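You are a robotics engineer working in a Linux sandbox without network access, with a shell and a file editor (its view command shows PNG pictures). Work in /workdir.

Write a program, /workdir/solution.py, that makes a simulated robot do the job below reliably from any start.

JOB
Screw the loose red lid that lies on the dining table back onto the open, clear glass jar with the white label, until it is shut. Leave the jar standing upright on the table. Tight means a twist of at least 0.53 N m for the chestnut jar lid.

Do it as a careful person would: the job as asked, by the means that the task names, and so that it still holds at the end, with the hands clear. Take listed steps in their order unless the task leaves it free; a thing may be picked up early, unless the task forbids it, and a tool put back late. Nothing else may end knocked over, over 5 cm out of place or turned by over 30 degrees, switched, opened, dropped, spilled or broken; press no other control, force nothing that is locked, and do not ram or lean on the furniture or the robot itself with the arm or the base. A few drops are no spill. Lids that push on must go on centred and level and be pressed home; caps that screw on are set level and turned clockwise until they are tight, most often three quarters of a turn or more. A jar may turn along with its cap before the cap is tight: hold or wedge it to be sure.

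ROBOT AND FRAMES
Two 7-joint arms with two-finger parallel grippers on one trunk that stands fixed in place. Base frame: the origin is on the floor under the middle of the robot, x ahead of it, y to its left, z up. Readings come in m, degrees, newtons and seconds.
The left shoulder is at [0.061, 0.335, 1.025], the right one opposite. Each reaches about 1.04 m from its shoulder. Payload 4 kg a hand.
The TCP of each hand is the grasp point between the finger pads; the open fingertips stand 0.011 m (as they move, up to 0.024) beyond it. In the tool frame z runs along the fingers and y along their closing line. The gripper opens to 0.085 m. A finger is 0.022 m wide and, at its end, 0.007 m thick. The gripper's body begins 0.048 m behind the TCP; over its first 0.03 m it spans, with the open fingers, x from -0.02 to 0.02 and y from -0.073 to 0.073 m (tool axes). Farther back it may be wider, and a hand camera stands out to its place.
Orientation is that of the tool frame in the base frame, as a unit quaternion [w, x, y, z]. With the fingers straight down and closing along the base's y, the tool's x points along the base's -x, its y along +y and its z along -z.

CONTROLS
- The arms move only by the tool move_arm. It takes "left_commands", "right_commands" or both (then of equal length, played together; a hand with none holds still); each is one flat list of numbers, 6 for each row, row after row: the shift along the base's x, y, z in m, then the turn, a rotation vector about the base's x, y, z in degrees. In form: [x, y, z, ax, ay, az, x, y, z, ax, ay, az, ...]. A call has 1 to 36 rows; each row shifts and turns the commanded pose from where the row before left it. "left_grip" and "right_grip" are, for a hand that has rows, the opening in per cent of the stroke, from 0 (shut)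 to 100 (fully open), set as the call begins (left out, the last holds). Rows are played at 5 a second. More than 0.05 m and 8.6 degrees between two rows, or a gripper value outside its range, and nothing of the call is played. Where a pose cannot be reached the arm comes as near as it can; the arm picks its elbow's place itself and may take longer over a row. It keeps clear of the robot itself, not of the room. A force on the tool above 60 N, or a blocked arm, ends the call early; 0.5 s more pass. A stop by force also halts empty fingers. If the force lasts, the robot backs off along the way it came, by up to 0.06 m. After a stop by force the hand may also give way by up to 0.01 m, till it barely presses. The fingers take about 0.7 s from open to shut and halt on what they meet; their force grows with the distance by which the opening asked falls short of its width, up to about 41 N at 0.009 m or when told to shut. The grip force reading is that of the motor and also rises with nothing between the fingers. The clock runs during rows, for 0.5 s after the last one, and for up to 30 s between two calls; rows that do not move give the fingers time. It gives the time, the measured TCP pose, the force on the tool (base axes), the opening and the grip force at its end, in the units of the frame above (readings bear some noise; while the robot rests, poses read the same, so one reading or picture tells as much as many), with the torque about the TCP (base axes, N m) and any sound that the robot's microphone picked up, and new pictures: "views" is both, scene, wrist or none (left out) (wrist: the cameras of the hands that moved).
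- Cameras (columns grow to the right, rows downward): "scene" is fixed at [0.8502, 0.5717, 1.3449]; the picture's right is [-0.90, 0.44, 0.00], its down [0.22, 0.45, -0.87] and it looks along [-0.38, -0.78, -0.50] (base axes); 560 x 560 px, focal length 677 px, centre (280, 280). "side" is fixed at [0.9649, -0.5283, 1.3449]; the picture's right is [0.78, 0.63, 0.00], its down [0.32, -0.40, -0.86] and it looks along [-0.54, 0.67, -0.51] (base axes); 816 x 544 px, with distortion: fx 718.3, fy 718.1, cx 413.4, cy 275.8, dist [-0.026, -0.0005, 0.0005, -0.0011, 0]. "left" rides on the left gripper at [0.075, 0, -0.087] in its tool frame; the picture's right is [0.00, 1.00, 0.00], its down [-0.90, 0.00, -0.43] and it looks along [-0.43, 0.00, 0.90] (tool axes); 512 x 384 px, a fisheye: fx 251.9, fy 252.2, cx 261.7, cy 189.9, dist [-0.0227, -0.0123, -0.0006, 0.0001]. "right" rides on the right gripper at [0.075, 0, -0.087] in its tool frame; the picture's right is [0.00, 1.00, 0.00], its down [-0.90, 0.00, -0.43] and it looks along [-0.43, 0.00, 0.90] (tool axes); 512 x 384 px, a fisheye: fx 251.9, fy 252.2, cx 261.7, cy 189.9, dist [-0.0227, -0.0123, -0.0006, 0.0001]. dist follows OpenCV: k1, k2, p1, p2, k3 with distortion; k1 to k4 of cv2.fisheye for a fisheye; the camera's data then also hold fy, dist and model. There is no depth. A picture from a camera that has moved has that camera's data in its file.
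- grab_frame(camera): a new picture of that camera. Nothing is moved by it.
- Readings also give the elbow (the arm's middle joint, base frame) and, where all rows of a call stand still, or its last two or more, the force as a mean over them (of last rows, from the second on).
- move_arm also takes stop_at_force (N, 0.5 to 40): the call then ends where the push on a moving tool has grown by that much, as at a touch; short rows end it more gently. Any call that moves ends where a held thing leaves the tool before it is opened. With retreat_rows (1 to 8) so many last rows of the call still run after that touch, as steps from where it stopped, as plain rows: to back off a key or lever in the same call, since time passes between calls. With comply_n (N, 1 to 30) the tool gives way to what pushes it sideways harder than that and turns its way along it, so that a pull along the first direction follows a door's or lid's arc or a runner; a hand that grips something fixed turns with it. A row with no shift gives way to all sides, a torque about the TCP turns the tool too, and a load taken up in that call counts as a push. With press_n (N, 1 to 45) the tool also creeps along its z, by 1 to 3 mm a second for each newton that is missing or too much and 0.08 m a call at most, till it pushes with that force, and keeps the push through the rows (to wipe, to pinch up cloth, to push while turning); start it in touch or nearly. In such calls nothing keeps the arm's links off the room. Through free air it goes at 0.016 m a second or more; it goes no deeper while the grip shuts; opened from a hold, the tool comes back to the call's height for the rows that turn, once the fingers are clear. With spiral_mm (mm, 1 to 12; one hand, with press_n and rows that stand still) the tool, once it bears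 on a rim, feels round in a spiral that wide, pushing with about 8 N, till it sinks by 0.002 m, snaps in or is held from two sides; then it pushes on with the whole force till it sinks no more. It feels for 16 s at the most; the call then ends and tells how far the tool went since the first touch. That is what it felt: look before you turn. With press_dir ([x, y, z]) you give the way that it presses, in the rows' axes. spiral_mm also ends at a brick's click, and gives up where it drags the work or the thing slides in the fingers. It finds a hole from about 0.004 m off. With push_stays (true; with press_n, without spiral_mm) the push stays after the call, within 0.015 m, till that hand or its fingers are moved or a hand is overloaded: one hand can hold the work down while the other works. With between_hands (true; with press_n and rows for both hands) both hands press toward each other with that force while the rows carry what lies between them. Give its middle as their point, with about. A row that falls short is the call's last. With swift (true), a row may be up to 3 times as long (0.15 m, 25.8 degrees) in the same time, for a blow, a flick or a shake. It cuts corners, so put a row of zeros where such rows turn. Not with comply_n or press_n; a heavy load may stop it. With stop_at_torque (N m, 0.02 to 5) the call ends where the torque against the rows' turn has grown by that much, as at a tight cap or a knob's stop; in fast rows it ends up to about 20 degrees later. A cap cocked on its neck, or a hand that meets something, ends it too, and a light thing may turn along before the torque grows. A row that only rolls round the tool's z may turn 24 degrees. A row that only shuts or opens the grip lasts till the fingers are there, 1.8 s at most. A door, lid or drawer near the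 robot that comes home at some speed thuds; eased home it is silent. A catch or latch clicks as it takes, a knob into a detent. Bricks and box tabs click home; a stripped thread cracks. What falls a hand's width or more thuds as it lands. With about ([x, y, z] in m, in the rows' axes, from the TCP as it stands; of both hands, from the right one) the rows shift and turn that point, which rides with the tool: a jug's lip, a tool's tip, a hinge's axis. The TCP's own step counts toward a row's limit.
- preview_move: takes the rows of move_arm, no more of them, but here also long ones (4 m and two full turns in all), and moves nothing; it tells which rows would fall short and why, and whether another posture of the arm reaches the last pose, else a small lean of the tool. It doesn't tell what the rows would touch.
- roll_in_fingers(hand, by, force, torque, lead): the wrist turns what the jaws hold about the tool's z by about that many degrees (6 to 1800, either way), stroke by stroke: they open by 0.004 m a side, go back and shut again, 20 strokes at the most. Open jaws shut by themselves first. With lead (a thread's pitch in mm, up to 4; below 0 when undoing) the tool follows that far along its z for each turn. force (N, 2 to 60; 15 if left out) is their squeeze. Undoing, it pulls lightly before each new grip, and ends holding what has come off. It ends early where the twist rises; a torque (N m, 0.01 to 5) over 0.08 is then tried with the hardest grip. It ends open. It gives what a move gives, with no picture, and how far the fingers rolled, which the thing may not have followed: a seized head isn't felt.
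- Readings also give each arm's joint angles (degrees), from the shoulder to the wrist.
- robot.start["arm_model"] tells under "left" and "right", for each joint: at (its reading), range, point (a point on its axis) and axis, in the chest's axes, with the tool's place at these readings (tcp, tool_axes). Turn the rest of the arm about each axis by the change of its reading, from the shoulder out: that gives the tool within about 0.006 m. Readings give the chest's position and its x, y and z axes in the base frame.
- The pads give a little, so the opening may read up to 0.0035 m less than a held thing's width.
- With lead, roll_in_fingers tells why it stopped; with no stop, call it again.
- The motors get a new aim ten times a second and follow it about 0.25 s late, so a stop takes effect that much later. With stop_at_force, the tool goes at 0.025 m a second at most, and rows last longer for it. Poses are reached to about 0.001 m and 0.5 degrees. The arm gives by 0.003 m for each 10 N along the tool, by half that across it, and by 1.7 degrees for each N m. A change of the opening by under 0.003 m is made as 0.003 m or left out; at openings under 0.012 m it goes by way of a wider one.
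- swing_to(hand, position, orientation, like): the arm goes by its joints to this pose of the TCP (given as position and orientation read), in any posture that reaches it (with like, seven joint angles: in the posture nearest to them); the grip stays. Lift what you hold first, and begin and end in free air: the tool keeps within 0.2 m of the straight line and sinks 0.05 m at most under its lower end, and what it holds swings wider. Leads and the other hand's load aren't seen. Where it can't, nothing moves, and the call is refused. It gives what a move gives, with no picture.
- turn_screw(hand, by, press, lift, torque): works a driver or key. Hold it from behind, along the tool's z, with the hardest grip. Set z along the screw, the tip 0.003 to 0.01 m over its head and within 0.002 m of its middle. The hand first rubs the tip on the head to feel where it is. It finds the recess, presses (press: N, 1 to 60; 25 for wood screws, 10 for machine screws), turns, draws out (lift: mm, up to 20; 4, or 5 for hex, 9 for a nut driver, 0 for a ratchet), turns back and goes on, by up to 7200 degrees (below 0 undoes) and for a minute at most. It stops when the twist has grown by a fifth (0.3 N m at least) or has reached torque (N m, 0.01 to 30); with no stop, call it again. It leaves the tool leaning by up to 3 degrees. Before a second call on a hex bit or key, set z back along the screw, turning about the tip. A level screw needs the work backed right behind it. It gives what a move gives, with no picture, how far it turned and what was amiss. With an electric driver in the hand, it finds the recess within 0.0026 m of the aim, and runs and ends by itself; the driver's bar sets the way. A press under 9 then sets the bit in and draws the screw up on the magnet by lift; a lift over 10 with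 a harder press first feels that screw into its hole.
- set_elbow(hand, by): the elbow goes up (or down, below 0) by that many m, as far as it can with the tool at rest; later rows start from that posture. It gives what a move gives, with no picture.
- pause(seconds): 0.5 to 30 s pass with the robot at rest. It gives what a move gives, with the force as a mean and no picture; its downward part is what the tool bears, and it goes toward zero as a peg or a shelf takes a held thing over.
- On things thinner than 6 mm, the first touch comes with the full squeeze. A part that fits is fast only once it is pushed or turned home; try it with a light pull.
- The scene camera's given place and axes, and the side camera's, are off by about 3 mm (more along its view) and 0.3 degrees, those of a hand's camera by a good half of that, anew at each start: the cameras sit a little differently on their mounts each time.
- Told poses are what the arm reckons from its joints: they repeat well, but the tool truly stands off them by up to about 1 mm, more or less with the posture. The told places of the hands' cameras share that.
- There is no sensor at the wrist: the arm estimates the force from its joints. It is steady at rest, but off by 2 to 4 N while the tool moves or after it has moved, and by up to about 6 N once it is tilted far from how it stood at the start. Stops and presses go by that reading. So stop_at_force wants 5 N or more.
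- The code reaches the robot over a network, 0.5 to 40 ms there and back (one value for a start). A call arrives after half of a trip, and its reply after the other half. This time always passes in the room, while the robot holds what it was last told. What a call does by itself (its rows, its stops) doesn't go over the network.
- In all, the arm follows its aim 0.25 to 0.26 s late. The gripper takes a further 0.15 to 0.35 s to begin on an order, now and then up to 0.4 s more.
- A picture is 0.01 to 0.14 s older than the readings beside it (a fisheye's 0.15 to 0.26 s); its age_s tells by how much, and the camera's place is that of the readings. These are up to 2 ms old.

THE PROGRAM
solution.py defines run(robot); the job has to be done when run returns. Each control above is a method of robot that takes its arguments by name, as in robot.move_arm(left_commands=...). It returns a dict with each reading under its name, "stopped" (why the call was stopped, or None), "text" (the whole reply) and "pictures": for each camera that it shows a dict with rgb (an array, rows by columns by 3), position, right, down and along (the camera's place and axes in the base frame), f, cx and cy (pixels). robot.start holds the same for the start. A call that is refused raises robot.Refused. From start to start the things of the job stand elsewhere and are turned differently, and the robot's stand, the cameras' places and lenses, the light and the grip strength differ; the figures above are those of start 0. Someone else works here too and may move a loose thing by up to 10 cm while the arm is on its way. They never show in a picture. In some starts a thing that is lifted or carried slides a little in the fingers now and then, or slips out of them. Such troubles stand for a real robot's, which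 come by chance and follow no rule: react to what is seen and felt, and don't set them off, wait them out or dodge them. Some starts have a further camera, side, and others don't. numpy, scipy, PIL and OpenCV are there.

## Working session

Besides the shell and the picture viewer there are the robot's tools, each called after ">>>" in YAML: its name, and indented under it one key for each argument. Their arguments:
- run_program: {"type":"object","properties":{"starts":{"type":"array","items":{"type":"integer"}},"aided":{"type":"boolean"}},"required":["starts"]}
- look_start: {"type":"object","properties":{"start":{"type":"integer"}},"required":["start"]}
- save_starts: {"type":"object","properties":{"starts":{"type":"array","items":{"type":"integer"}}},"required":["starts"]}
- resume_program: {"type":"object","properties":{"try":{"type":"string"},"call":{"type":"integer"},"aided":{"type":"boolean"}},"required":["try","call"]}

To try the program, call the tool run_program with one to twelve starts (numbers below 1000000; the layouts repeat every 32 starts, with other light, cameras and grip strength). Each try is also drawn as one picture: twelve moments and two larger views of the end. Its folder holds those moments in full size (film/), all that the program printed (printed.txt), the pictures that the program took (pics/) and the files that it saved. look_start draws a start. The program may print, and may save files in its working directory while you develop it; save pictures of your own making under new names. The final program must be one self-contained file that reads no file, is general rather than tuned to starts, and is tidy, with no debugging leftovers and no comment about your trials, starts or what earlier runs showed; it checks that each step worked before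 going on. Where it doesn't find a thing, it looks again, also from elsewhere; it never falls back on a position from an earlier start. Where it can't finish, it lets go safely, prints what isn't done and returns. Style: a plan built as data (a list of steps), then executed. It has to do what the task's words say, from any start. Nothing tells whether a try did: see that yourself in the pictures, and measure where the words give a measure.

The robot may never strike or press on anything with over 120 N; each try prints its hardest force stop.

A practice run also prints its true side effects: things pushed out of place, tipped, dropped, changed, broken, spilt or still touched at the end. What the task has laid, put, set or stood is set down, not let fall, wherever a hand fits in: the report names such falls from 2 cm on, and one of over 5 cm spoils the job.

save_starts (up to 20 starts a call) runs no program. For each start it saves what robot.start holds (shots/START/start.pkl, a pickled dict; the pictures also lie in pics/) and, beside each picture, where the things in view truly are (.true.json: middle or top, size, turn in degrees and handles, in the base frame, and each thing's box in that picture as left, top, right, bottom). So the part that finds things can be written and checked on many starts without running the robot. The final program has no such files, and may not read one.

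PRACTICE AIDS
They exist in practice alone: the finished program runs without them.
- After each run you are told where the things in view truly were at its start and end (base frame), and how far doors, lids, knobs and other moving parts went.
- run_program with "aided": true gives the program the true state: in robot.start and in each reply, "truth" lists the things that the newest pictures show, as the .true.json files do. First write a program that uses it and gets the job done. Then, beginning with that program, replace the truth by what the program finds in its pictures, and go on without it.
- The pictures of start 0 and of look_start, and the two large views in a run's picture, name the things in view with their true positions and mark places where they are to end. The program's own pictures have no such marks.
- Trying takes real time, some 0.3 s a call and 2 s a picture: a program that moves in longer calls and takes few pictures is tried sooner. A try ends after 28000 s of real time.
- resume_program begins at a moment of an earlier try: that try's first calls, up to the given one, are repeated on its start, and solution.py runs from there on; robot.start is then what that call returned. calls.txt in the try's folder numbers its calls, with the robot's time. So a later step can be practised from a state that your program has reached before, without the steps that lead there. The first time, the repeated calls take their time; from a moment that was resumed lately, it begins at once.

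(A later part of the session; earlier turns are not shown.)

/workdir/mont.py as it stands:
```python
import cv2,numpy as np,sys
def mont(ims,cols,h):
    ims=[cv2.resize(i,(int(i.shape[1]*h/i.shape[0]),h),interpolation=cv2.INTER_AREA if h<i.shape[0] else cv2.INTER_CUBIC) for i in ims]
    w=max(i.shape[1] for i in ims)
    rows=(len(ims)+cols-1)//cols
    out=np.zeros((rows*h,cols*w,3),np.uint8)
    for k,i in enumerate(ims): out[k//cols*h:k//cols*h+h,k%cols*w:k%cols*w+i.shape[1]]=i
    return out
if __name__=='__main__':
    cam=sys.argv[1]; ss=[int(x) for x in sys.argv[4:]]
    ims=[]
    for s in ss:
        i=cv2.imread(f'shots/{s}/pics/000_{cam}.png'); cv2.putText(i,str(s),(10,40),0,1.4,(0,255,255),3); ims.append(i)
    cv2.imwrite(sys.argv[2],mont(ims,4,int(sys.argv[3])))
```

View /workdir/view/a.png

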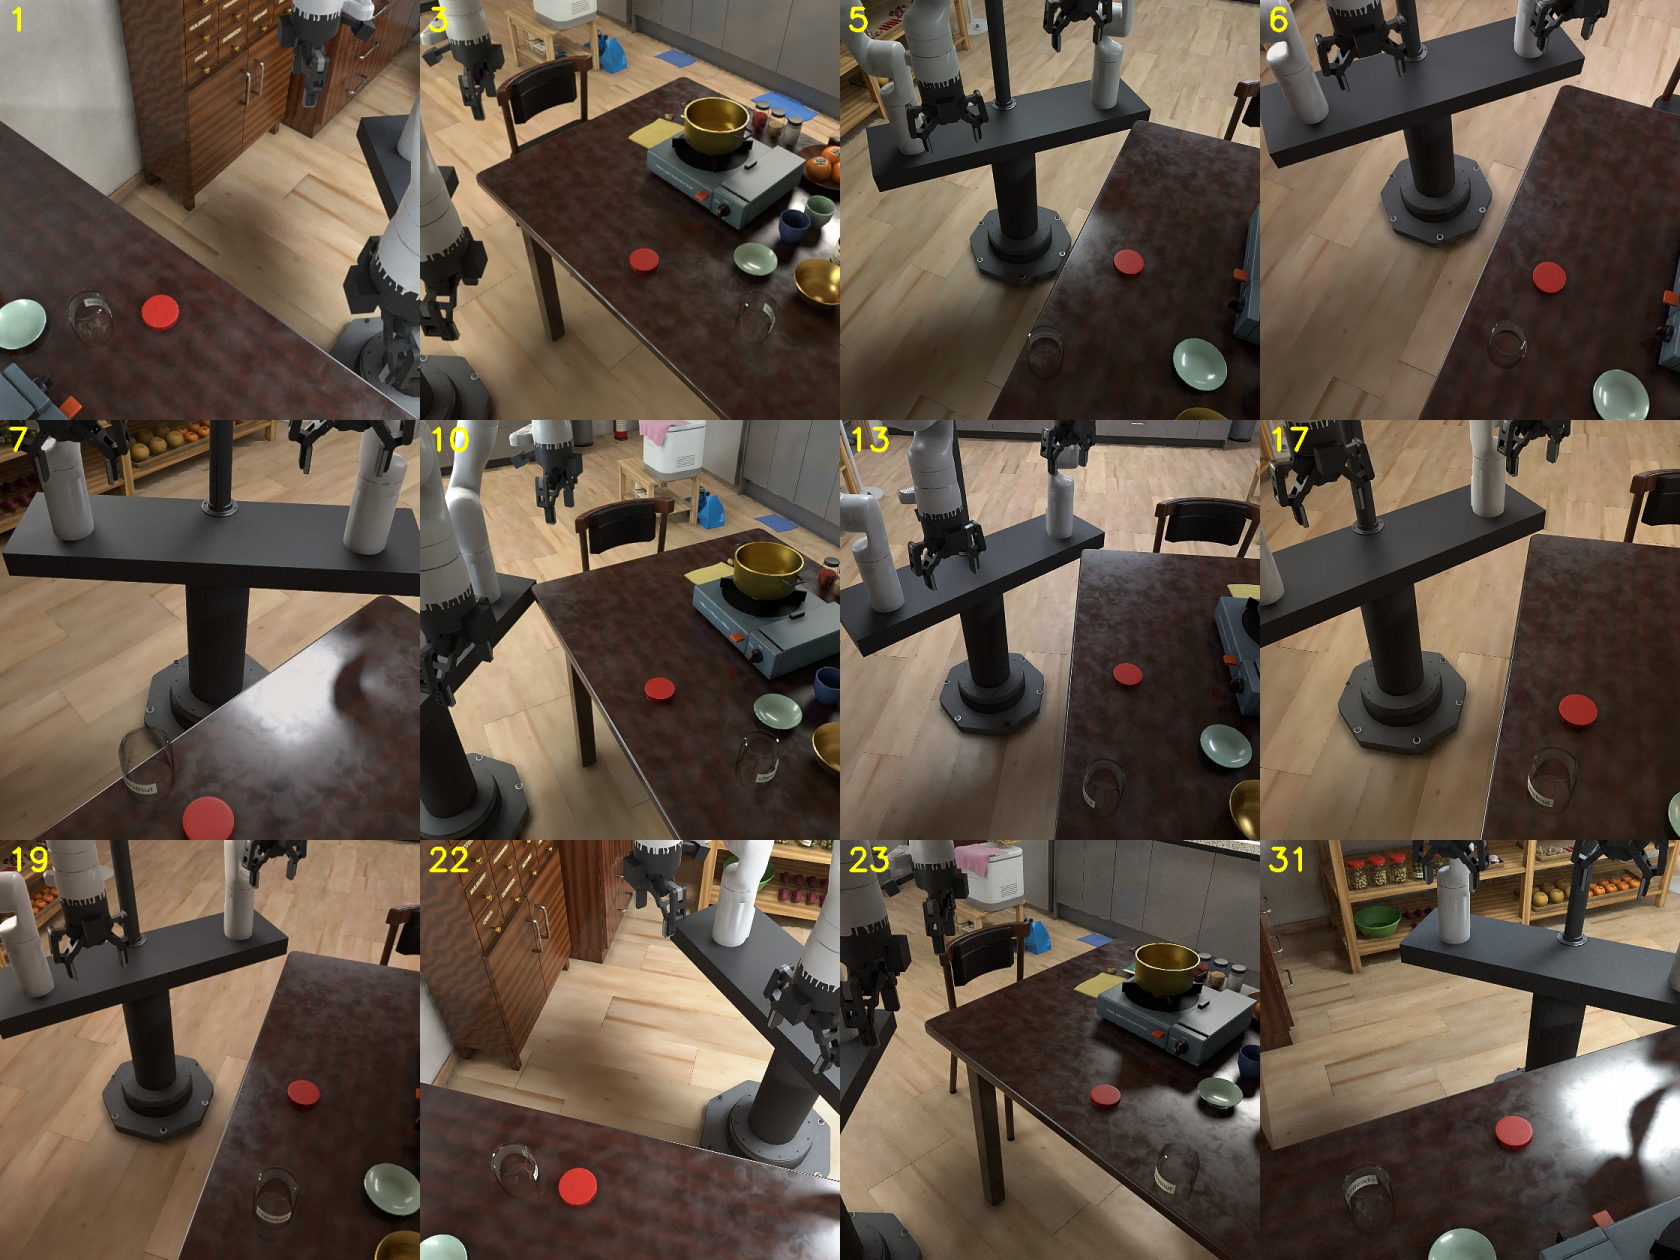

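View /workdir/view/b.png

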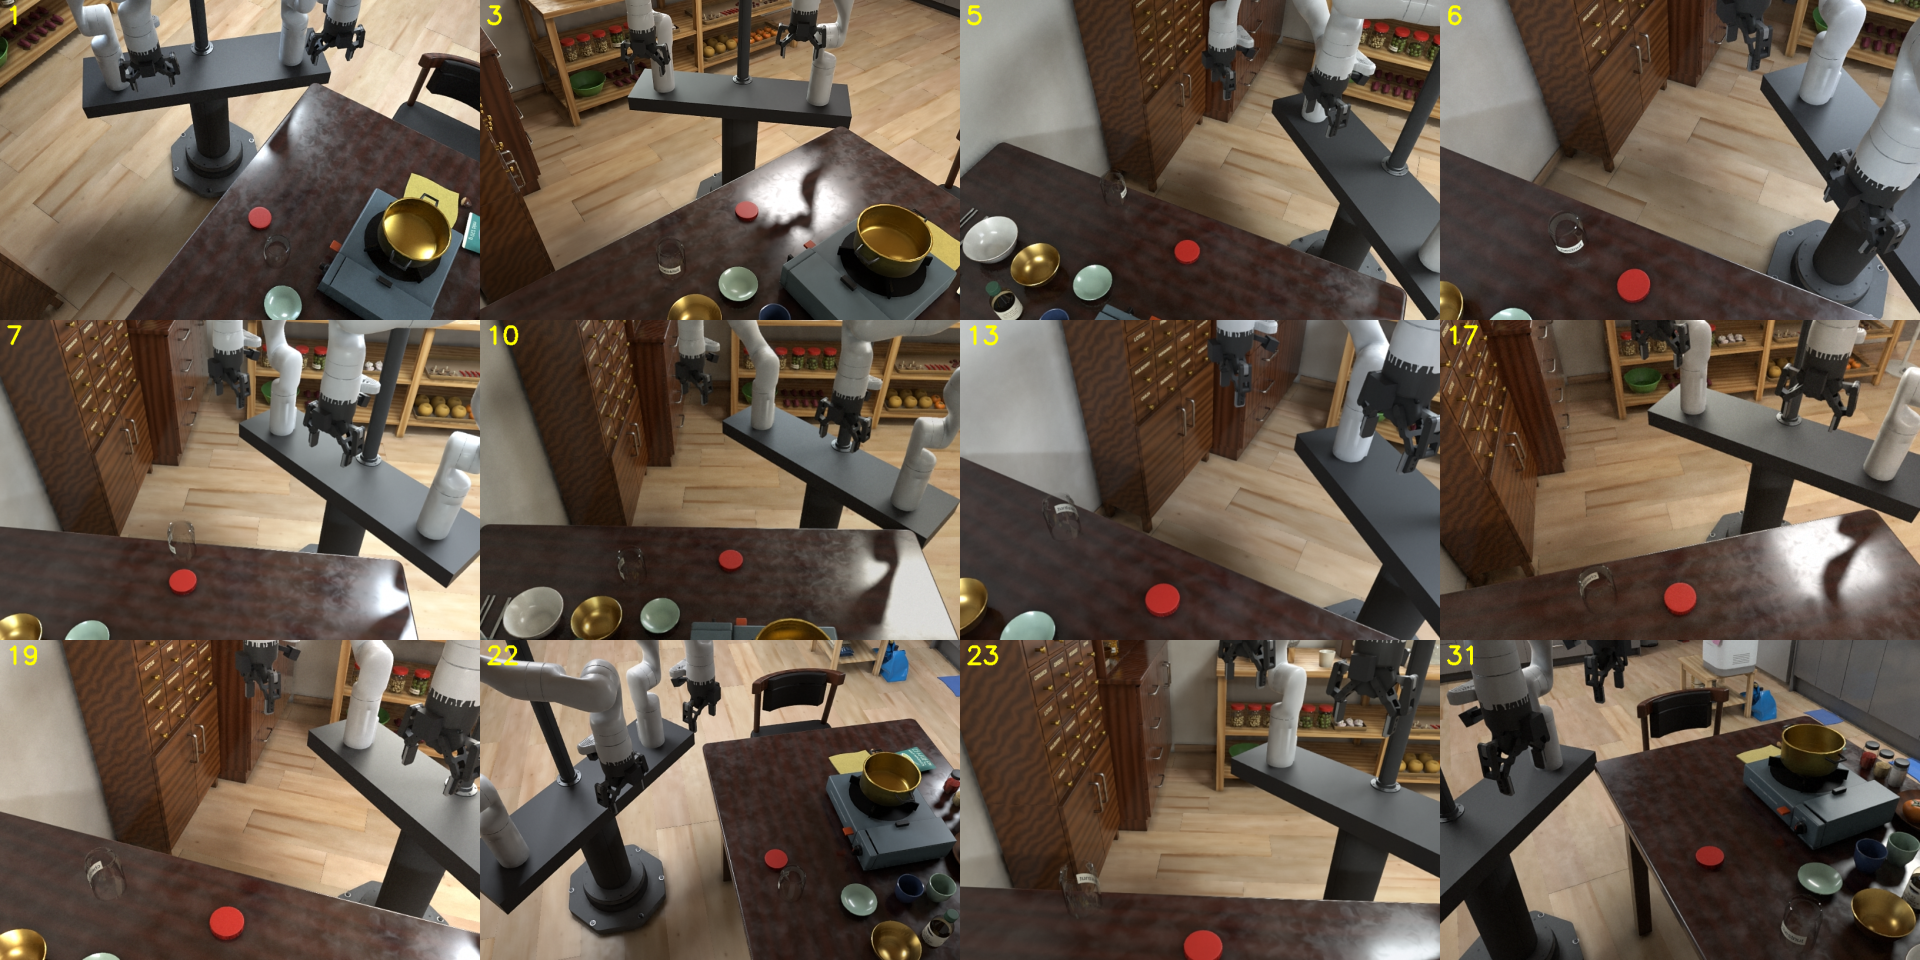

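```bash
cd /workdir; python3 mont.py scene view/a.png 400 2 4 8 9 11 12 14 15 16 18 20 21 24 25 26 27 28 29 30 0;python3 mont.py left view/b.png 384 1 3 11 30 25 28 20 9
```

```text
(no output)
```

View /workdir/view/a.png

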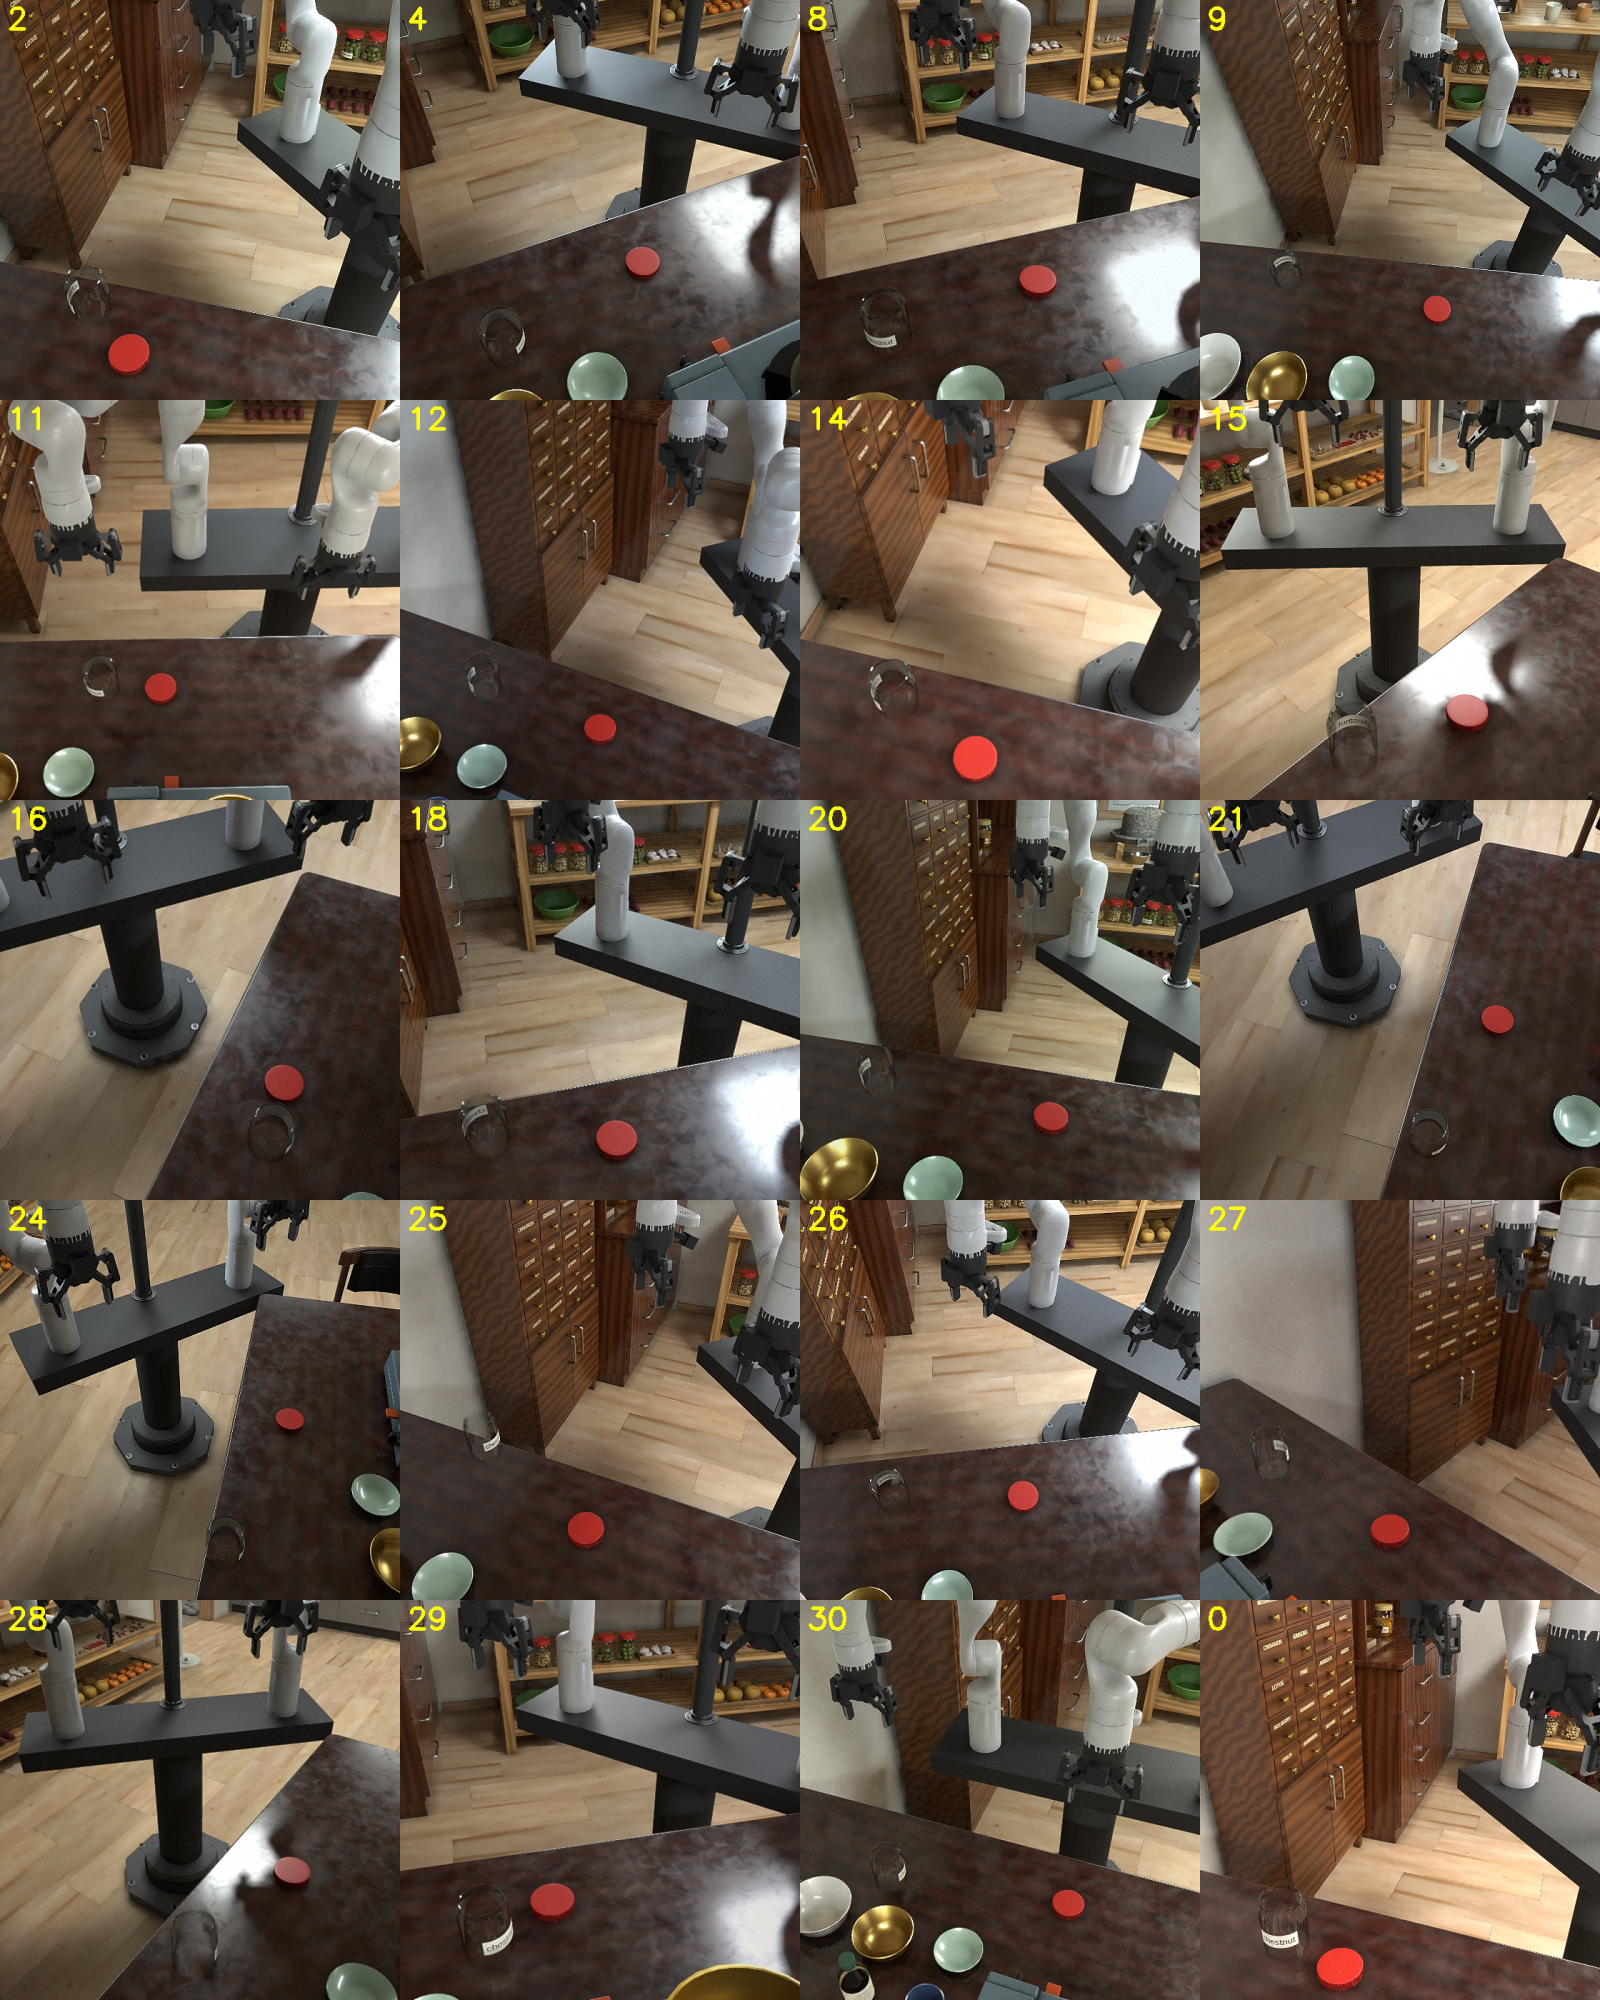

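View /workdir/view/b.png

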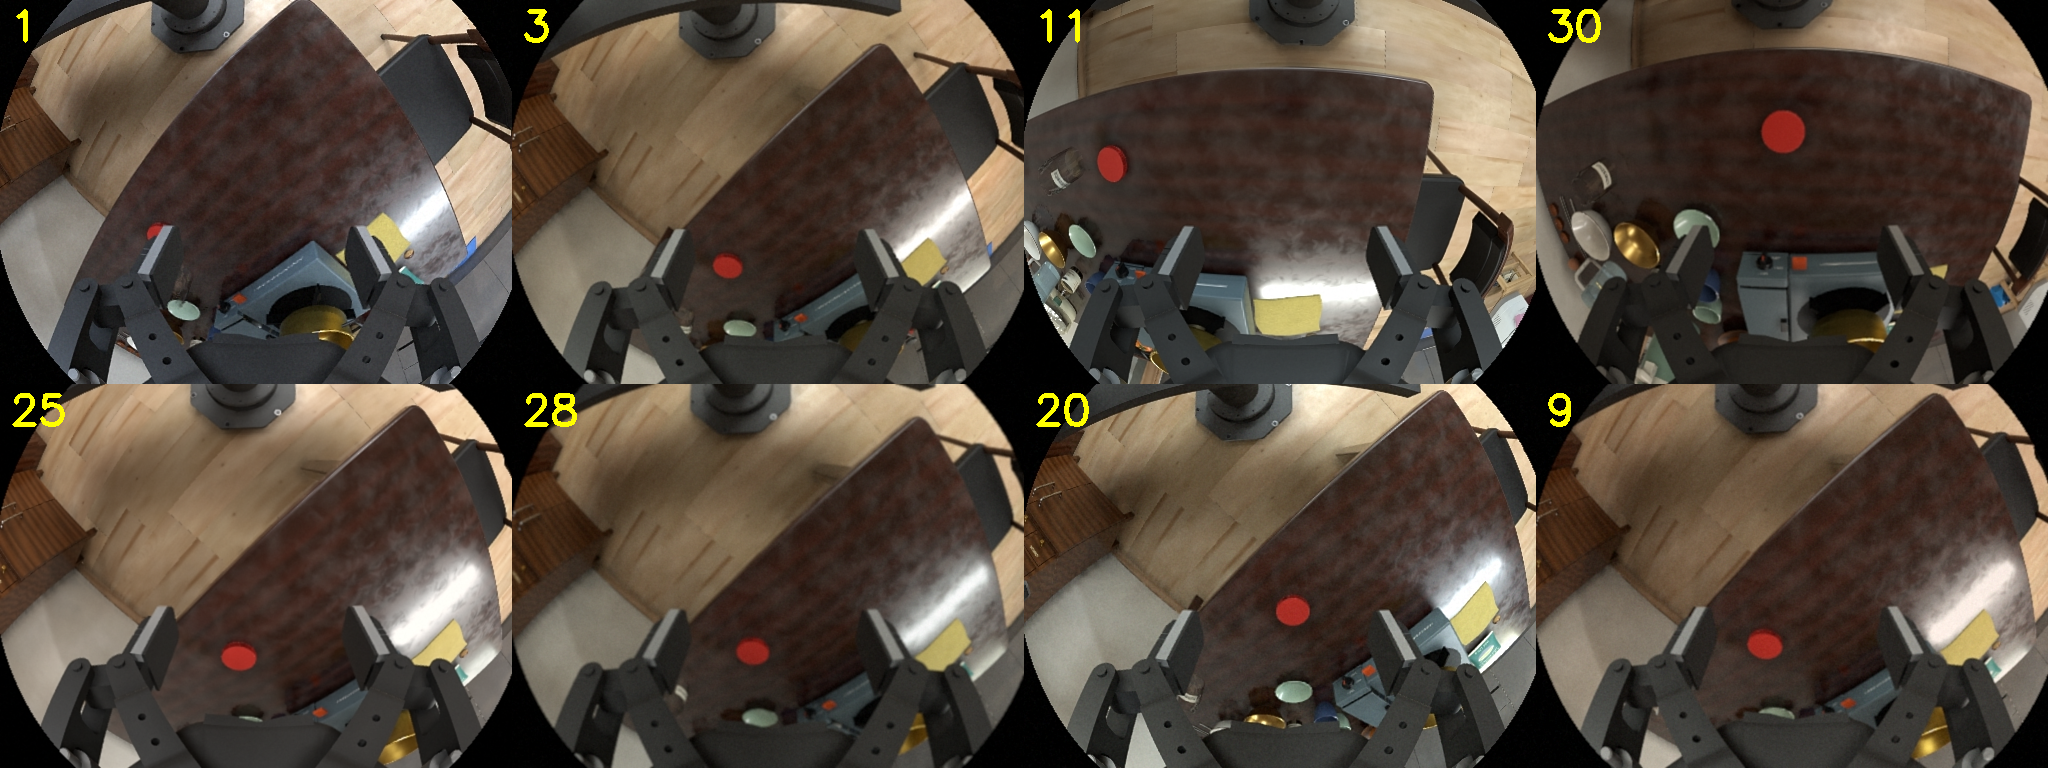

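```bash
cd /workdir; cat > lib.py <<'E'
import numpy as np, cv2, pickle, json
from scipy.spatial.transform import Rotation as Rot
def unit(v):
    v=np.asarray(v,float); return v/np.linalg.norm(v)
def rot(axis,deg): return Rot.from_rotvec(unit(axis)*np.radians(deg)).as_matrix()
def q2m(q): return Rot.from_quat([q[1],q[2],q[3],q[0]]).as_matrix()
def m2q(R):
    x,y,z,w=Rot.from_matrix(R).as_quat(); return [float(w),float(x),float(y),float(z)]
def tool(heading,pitch):
    """z points along heading, pitched down; x (camera side) up/forward"""
    h,p=np.radians([heading,pitch])
    z=np.array([np.cos(h)*np.cos(p),np.sin(h)*np.cos(p),-np.sin(p)])
    y=np.array([np.sin(h),-np.cos(h),0]); return np.column_stack([np.cross(y,z),y,z])
class Arm:
    def __init__(s,start,hand):
        m=start['arm_model'][hand]; C=np.array(start['chest axes']).T; c=np.array(start['chest position'])
        s.at=np.array(m['at']); s.range=np.array(m['range']); s.pt=np.array(m['point'])@C.T+c
        s.ax=np.array(m['axis'])@C.T; s.ax/=np.linalg.norm(s.ax,axis=1)[:,None]
        s.tcp=C@m['tcp']+c; s.R=C@np.array(m['tool_axes']).T
    def fk(s,q):
        R=np.eye(3); t=np.zeros(3); P=[];A=[]
        for p,a,d in zip(s.pt,s.ax,np.radians(np.asarray(q)-s.at)):
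            P.append(R@p+t);A.append(R@a)
            r=cv2.Rodrigues(a*d)[0]; t=R@(p-r@p)+t; R=R@r
        return R@s.tcp+t,R@s.R,np.array(P),np.array(A)
    def ik(s,p,R,q0,n=60):
        q=np.array(q0,float)
        for i in range(n):
            t,r,P,A=s.fk(q)
            e=np.r_[p-t,0.3*cv2.Rodrigues(R@r.T)[0].ravel()]
            if np.linalg.norm(e)<3e-4: break
            J=np.vstack([np.cross(A,t-P).T,0.3*A.T])
            dq=np.degrees(J.T@np.linalg.solve(J@J.T+1e-4*np.eye(6),e))
            q=np.clip(q+dq*min(1,15/np.abs(dq).max()),s.range[:,0],s.range[:,1])
        return q,np.linalg.norm(e)
def project(cam,P):
    d=np.asarray(P,float)-cam['position']
    x,y,z=d@np.asarray(cam['right']),d@np.asarray(cam['down']),d@np.asarray(cam['along'])
    k=cam.get('dist'); 
    if cam.get('model')=='fisheye':
        r=np.hypot(x,y)+1e-12; th=np.arctan2(r,z); t2=th*th
        s=th*(1+t2*(k[0]+t2*(k[1]+t2*(k[2]+t2*k[3]))))/r; u,v=x*s,y*s
    else:
        z=np.maximum(z,1e-3); u,v=x/z,y/z
        if k is not None:
            r2=np.minimum(u*u+v*v,2); s=1+r2*(k[0]+r2*(k[1]+r2*k[4]))
            u,v=u*s+2*k[2]*u*v+k[3]*(r2+2*u*u),v*s+k[2]*(r2+2*v*v)+2*k[3]*u*v
    return np.stack([cam['cx']+cam['f']*u,cam['cy']+cam.get('fy',cam['f'])*v],-1)
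def load(s): return pickle.load(open(f'/workdir/shots/{s}/start.pkl','rb'))
def truth(s):
    import glob
    th={}
    for f in glob.glob(f'/workdir/shots/{s}/pics/*.true.json'):
        for t in json.load(open(f))['things']: th[t['name']]=t
    return th
E
python3 - <<'E'
from lib import *
np.set_printoptions(precision=3,suppress=True)
d=load(0)
for h in ('left','right'):
    a=Arm(d,h); print(h,np.linalg.norm(np.diff(np.vstack([a.pt,a.tcp]),axis=0),axis=1))
    e=load(11); print(a.fk(e[h+'_joint angles'])[0],e[h+'_position'])
    print(a.fk(np.zeros(7))[2],a.fk(np.zeros(7))[1])
a=Arm(d,'right')
rng=np.random.default_rng(0)
for jar,hs in (((0.765,-0.018),(10,25,45,60)),((0.974,-0.065),(0,16,30,45)),((0.492,-0.528),(20,45,70,90)),((0.62,0.15),(25,45,60,80))):
  for h in hs:
    R=tool(h,12); sols=[]
    q,e=a.ik(np.r_[jar,0.79],R,[0,50,0,90,0,-50,0 ])
    q2,e2=a.ik(np.r_[jar,0.79],R,[0,50,0,90,0,-50,90 ])
    q3,e3=a.ik(np.r_[jar,0.79],R,[0,50,0,90,0,-50,-90 ])
    print(jar,h,q.round(),round(e,4),q2.round(),round(e2,4),q3.round(),round(e3,4))
E
```

```text
left [0.129 0.211 0.21  0.209 0.106 0.167 0.142]
[ 0.454 -0.071  1.04 ] [0.454, -0.0719, 1.0397]
[[0.06  0.33  0.896]
 [0.06  0.335 1.025]
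 [0.06  0.342 1.235]
 [0.06  0.335 1.446]
 [0.06  0.329 1.654]
 [0.06  0.329 1.76 ]
 [0.06  0.329 1.927]] [[-1. -0.  0.]
 [ 0. -1.  0.]
 [ 0.  0.  1.]]
right [0.129 0.21  0.211 0.209 0.106 0.168 0.142]
[ 0.431 -0.525  1.091] [0.4315, -0.5241, 1.0912]
[[ 0.06  -0.33   0.896]
 [ 0.06  -0.335  1.025]
 [ 0.06  -0.342  1.235]
 [ 0.06  -0.335  1.446]
 [ 0.06  -0.329  1.654]
 [ 0.06  -0.329  1.76 ]
 [ 0.06  -0.329  1.927]] [[-1. -0. -0.]
 [ 0. -1. -0.]
 [-0. -0.  1.]]
(0.765, -0.018) 10 [ 28.  72.  -7.  93. -23. -66.  12.] 0.0 [ 11.  80. -35.  92. -14. -74.  37.] 0.0002 [ 48.  74.  24.  94. -28. -55. -15.] 0.0003
(0.765, -0.018) 25 [ 19.  72.  -7.  96.   3. -65.   6.] 0.0 [ -1.  80. -38.  95.   8. -62.  37.] 0.0001 [ 39.  74.  25.  97.  -2. -65. -24.] 0.0
(0.765, -0.018) 45 [  7.  73.  -6.  89.  39. -60.  -7.] 0.0 [-17.  87. -49.  88.  42. -35.  31.] 0.0001 [ 29.  76.  30.  90.  27. -76. -33.] 0.0
(0.765, -0.018) 60 [  2.  76.  -6.  76.  67. -59. -24.] 0.0 [ -26.  118. -101.   75.   75.   20.   45.] 0.0001 [ 23.  80.  33.  77.  43. -83. -41.] 0.0001
(0.974, -0.065) 0 [ 25.  86.   4.  42. -46. -33.  32.] 0.0002 [ 14.  90. -32.  41. -28. -42.  51.] 0.0002 [ 39.  93.  53.  43. -67. -14.   3.] 0.0003
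(0.974, -0.065) 16 [ 15.  84.  -3.  49.   0. -31.   3.] 0.0 [  3.  90. -41.  48.   4. -30.  39.] 0.0002 [ 28.  86.  32.  50.  -3. -30. -30.] 0.0
(0.974, -0.065) 30 [  6.  86. -11.  43.  43. -30. -22.] 0.0002 [ -7. 100. -70.  42.  49. -10.  31.] 0.0001 [ 20.  88.  30.  45.  26. -40. -48.] 0.0003
(0.974, -0.065) 45 [  3.  94.  -4.  22.  82. -40. -64.] 0.0 [  -2.  109. -123.   21.   49.   29.   84.] 0.0 [ 10.  95.  34.  23.  47. -48. -69.] 0.0
(0.492, -0.528) 20 [ -46.   74.   23.  121.   75. -102.    7.] 0.0001 [-68.  71.  -4. 120.  83. -75.  12.] 0.0 [ -36.   79.   36.  121.   69. -117.    2.] 0.0002
(0.492, -0.528) 45 [-50.  72.  18.  97.  99. -97.  -8.] 0.0002 [-68.  72.  -9.  96. 115. -75. -15.] 0.0 [ -36.   79.   40.   97.   87. -117.   -7.] 0.0002
(0.492, -0.528) 70 [ -49.   78.   13.   70.  118. -105.  -22.] 0.0 [-60.  78.  -9.  69. 133. -94. -31.] 0.0001 [ -40.   81.   31.   70.  105. -117.  -17.] 0.0003
(0.492, -0.528) 90 [ -48.   86.    4.   44.  132. -117.  -33.] 0.0008 [ -52.   86.   -8.   44.  141. -113.  -37.] 0.0001 [ -48.   86.    4.   44.  131. -117.  -32.] 0.0028
(0.62, 0.15) 25 [ 41.  72. -14.  99. -23. -74.  16.] 0.0 [ 26.  80. -38.  98. -14. -81.  38.] 0.0 [ 60.  71.  14.  99. -30. -63.  -7.] 0.0001
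(0.62, 0.15) 45 [ 30.  71. -11. 102.  10. -69.  10.] 0.0 [ 10.  82. -41. 101.  14. -64.  40.] 0.0 [ 52.  72.  21. 103.   4. -73. -20.] 0.0
(0.62, 0.15) 60 [ 22.  72.  -9.  97.  36. -63.   0.] 0.0 [ -2.  86. -48.  96.  37. -41.  38.] 0.0 [ 46.  74.  27.  98.  25. -80. -28.] 0.0001
(0.62, 0.15) 80 [ 15.  75.  -8.  80.  73. -61. -21.] 0.0 [-13. 117. -97.  79.  68.  21.  52.] 0.0001 [ 39.  79.  35.  81.  46. -89. -38.] 0.0
```

```bash
cd /workdir; python3 - <<'E'
from lib import *
from mont import mont
ims=[]
for s in (0,8,15,29,28,7,27,21):
    d=load(s); t=truth(s)['chestnut jar']
    for c in ('scene',):
        cam=d['pictures'][c]; u=project(cam,t['centre'])
        im=cv2.getRectSubPix(cam['rgb'][...,::-1].copy(),(130,130),tuple(u))
        im=(255*(im/255.)**0.7).astype(np.uint8)
        ims.append(im)
cv2.imwrite('view/a.png',mont(ims,4,420))
E
```

```text
(no output)
```

View /workdir/view/a.png

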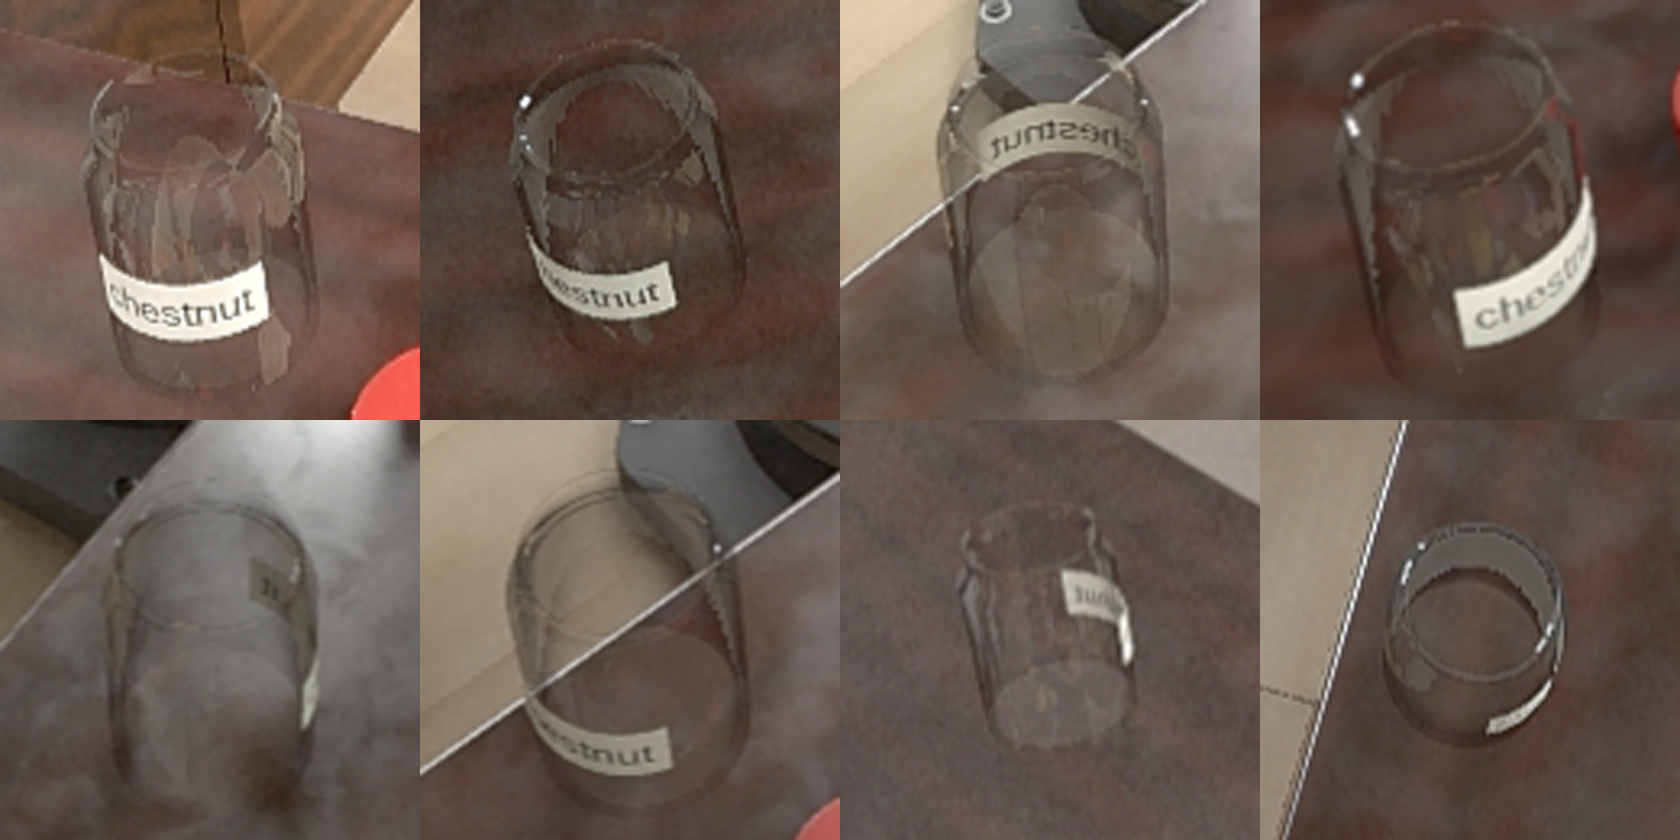

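```bash
cd /workdir; cat > explib.py <<'E'

np.set_printoptions(precision=4,suppress=True,linewidth=200)
class Bot:
    def __init__(s,robot): s.r=robot; s.last=robot.start; s.log=[]
    def pose(s,h): return np.array(s.last[h+'_position']),q2m(s.last[h+'_orientation'])
    def show(s,h,tag=''):
        l=s.last; R=s.pose(h)[1]
        print(f"{tag} t={l['clock']:.1f} {h} p={l[h+'_position']} z={R[:,2].round(3)} x={R[:,0].round(2)} F={l[h+'_wrist_force']} T={l[h+'_ft_torque']} w={l[h+'_width']} g={l[h+'_grasp_force']} q={l[h+'_joint angles']} stop={l['stopped']}")
    def go(s,h,p,R=None,grip=None,step=0.04,turn=8,tag='',**kw):
        p0,R0=s.pose(h); R=R0 if R is None else R
        d=np.asarray(p)-p0; w=np.degrees(Rot.from_matrix(R@R0.T).as_rotvec())
        n=max(1,int(np.ceil(max(np.linalg.norm(d)/step,np.linalg.norm(w)/turn))))
        s.rows(h,[np.r_[d,w]/n]*n,grip,tag,**kw)
    def rows(s,h,rows,grip=None,tag='',**kw):
        if grip is not None: kw[h+'_grip']=grip
        for i in range(0,len(rows),36):
            s.last=s.r.move_arm(**{h+'_commands':[float(x) for r in rows[i:i+36] for x in r]},**kw)
        s.show(h,tag)
    def grip(s,h,g,tag='grip'): s.rows(h,[[0]*6],g,tag)
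    def swing(s,h,p,R,like=None,tag='swing'):
        kw={} if like is None else dict(like=[float(x) for x in like])
        s.last=s.r.swing_to(hand=h,position=[float(x) for x in p],orientation=m2q(R),**kw); s.show(h,tag)
    def pic(s,*cams):
        for c in cams:
            r=s.r.grab_frame(camera=c)
        return r
E
cat > exp.py <<'E'
def run(robot):
    b=Bot(robot)
    print(robot.start.keys()); print(robot.start.get('truth'))
    th={t['name']:t for t in robot.start['truth']}
    jar=np.array(th['chestnut jar']['centre']); lid=np.array(th['chestnut jar lid']['centre'])
    RA=Arm(robot.start,'right'); LA=Arm(robot.start,'left')
    RL=tool(30,90)
    p=lid+[-0.05,0,0.2]; q,e=LA.ik(p,RL,[20,40,0,70,0,70,0]); print(q,e)
    b.swing('left',p,RL,q); r=b.pic('left'); print(r.keys(), r['text'])
    b.go('left',lid+[0,0,0.1],RL); b.pic('left')
    b.go('left',lid+[0,0,0.04],RL); b.pic('left')
    b.go('left',lid+[0,0,0.0],RL,stop_at_force=6,step=0.005); print(b.last['text']); b.pic('left')
    b.go('left',b.pose('left')[0]+[0,0,0.005]); 
    b.grip('left',0); b.pic('left','scene')
    b.go('left',b.pose('left')[0]+[0,0,0.02]); b.pic('left','scene')
    b.go('left',[0.55,0.27,0.90]); b.pic('left','scene')
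    R=tool(25,35); p=jar-0.22*R[:,2]; q,e=RA.ik(p,R,[0,50,0,90,0,-50,0]); print(q,e)
    b.swing('right',p,R,q); b.pic('right')
    R=tool(25,10); g=np.r_[jar[:2],0.785]
    b.go('right',g-0.15*R[:,2],R); b.pic('right')
    b.go('right',g-0.08*R[:,2],R); b.pic('right')
    b.go('right',g,R,step=0.02); b.pic('right')
    b.grip('right',0); b.pic('right','scene')
    b.go('right',g+[0,0,0.01],R,step=0.02)
    R=tool(45,10); g=np.array([0.64,0.13,0.785])
    b.go('right',g+[0,0,0.01],R,step=0.02); b.pic('right')
    b.go('right',g,R,step=0.02); b.pic('right','scene','left')
    RL=tool(45,90)
    b.go('left',[0.64,0.13,0.90],RL); b.pic('right','left','scene','side')
E
cat lib.py explib.py exp.py > solution.py
```

```text
(no output)
```

>>> run_program:
  starts: [0]
  aided: true

```text
start 0: the program ran to its end; ended at 42 s after 41 calls; force stops 0; side effects: nut jar was pushed out of place; nut jar is still touched; picture: runs/003_start0/film.png
truly, at the start (base frame, m): chestnut jar middle [0.765, -0.018, 0.8], turned -121.0 degrees; chestnut jar lid middle [0.707, 0.071, 0.757], turned -45.0 degrees
truly, at the end (base frame, m): chestnut jar middle [0.641, 0.13, 0.8], turned -101.0 degrees; chestnut jar lid middle [0.627, 0.202, 0.757], turned -81.0 degrees; cartridge lock lever middle [0.852, 0.253, 0.808], slid to 0.0 (shut 0.0, open 0.024); table stove knob middle [0.902, 0.209, 0.798], turned to 0.0 degrees (shut 0.0, open 140.0); side dish middle [0.969, 0.078, 0.762], turned -45.0 degrees; table gas stove middle [0.919, 0.396, 0.806], turned -45.0 degrees; noodle pot middle [0.886, 0.429, 0.902], turned -45.0 degrees; cartridge cover middle [1.013, 0.319, 0.842], turned to -0.0 degrees (shut 0.0, open 110.0); tea cup middle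 [1.071, 0.173, 0.781], turned -45.0 degrees; gas cartridge middle [1.022, 0.328, 0.799], turned -45.0 degrees
truly, parts that move: cartridge lock lever slides from 0 (shut) to 24 (open) mm: 0 at the start, 0 to 0 on the way, 0 at the end; table stove knob turns from 0 (shut) to 140 (open) degrees: 0 at the start, 0 to 0 on the way, 0 at the end; cartridge cover turns from 0 (shut) to 110 (open) degrees: -0 at the start, -0 to -0 on the way, -0 at the end
9, 78.0, -47.8] stop=None
grip t=18.1 left p=[0.7078, 0.0706, 0.8004] z=[-0.002  0.001 -1.   ] x=[ 0.86  0.5  -0.  ] F=[-0.9, -0.4, -1.4] T=[0.05, -0.21, 0.0] w=0.0 g=32.9 q=[24.9, 68.6, 12.5, 34.3, -11.8, 78.1, -47.8] stop=None
 t=18.9 left p=[0.7075, 0.0706, 0.8196] z=[-0.002  0.001 -1.   ] x=[ 0.86  0.5  -0.  ] F=[0.2, -0.2, -1.1] T=[0.15, -0.11, -0.01] w=0.0 g=32.8 q=[24.8, 67.7, 12.5, 32.7, -11.7, 80.5, -48.1] stop=None
 t=21.6 left p=[0.5506, 0.2699, 0.9012] z=[-0.002  0.001 -1.   ] x=[ 0.86  0.5  -0.  ] F=[-0.9, 0.6, -0.8] T=[0.0, -0.13, -0.17] w=0.0 g=33.0 q=[14.9, 33.1, 12.6, 89.5, -7.9, 58.5, -30.1] stop=None
[ 17.1373  30.0363  -6.7553 125.8894  -0.5779 -30.7029   4.4168] 3.105355307957878e-06
swing t=29.4 right p=[0.6018, -0.0938, 0.9263] z=[ 0.742  0.345 -0.575] x=[0.52 0.25 0.82] F=[0.5, -1.8, -1.4] T=[0.0, -0.19, 0.2] w=0.0851 g=0.1 q=[16.6, 30.1, -7.6, 125.7, -1.4, -30.4, 5.5] stop=None
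 t=31.2 right p=[0.6313, -0.0809, 0.8118] z=[ 0.891  0.419 -0.174] x=[0.16 0.07 0.98] F=[0.3, -2.1, -0.9] T=[-0.2, -0.33, 0.19] w=0.0851 g=0.1 q=[16.7, 70.2, -6.4, 124.1, 5.1, -93.5, 7.2] stop=None
 t=32.1 right p=[0.6931, -0.0516, 0.7978] z=[ 0.892  0.418 -0.171] x=[0.16 0.07 0.99] F=[0.3, -2.6, 0.0] T=[-0.23, -0.22, 0.34] w=0.0851 g=0.1 q=[17.4, 71.0, -6.7, 111.0, 4.3, -81.5, 6.4] stop=None
 t=33.6 right p=[0.7654, -0.0177, 0.787] z=[ 0.893  0.412 -0.18 ] x=[0.16 0.08 0.98] F=[-2.2, -3.8, 3.8] T=[-0.31, 0.04, 0.3] w=0.0851 g=0.0 q=[18.6, 73.1, -6.8, 95.1, 3.1, -67.3, 6.0] stop=None
grip t=35.5 right p=[0.7653, -0.0182, 0.7871] z=[ 0.893  0.413 -0.181] x=[0.16 0.08 0.98] F=[1.0, -2.6, 3.7] T=[-0.13, -0.48, 0.43] w=0.0703 g=40.1 q=[18.5, 73.1, -6.7, 95.2, 3.4, -67.4, 5.9] stop=None
 t=36.4 right p=[0.7647, -0.0177, 0.7918] z=[ 0.894  0.414 -0.171] x=[0.15 0.08 0.99] F=[1.6, -4.3, -3.4] T=[-0.13, -0.39, 0.55] w=0.0703 g=40.6 q=[18.6, 72.8, -6.7, 95.5, 3.3, -68.0, 6.1] stop=None
 t=39.0 right p=[0.6395, 0.1307, 0.7962] z=[ 0.699  0.694 -0.171] x=[0.12 0.12 0.99] F=[1.3, -2.7, -2.5] T=[-0.09, -0.27, 0.23] w=0.0703 g=40.4 q=[27.0, 72.0, -9.9, 101.2, 13.5, -71.0, 7.5] stop=None
 t=39.8 right p=[0.6403, 0.13, 0.7871] z=[ 0.693  0.698 -0.18 ] x=[0.13 0.13 0.98] F=[1.2, -4.4, 2.8] T=[-0.45, -0.25, 0.37] w=0.0703 g=40.6 q=[26.8, 72.9, -9.6, 100.5, 14.2, -70.7, 7.3] stop=None
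 t=41.5 left p=[0.64, 0.1288, 0.8999] z=[ 0.003 -0.001 -1.   ] x=[0.71 0.71 0.  ] F=[-1.1, -0.3, -0.4] T=[0.05, -0.09, 0.09] w=0.0 g=32.9 q=[25.9, 48.5, 15.6, 59.9, -12.1, 73.0, -56.7] stop=None
```

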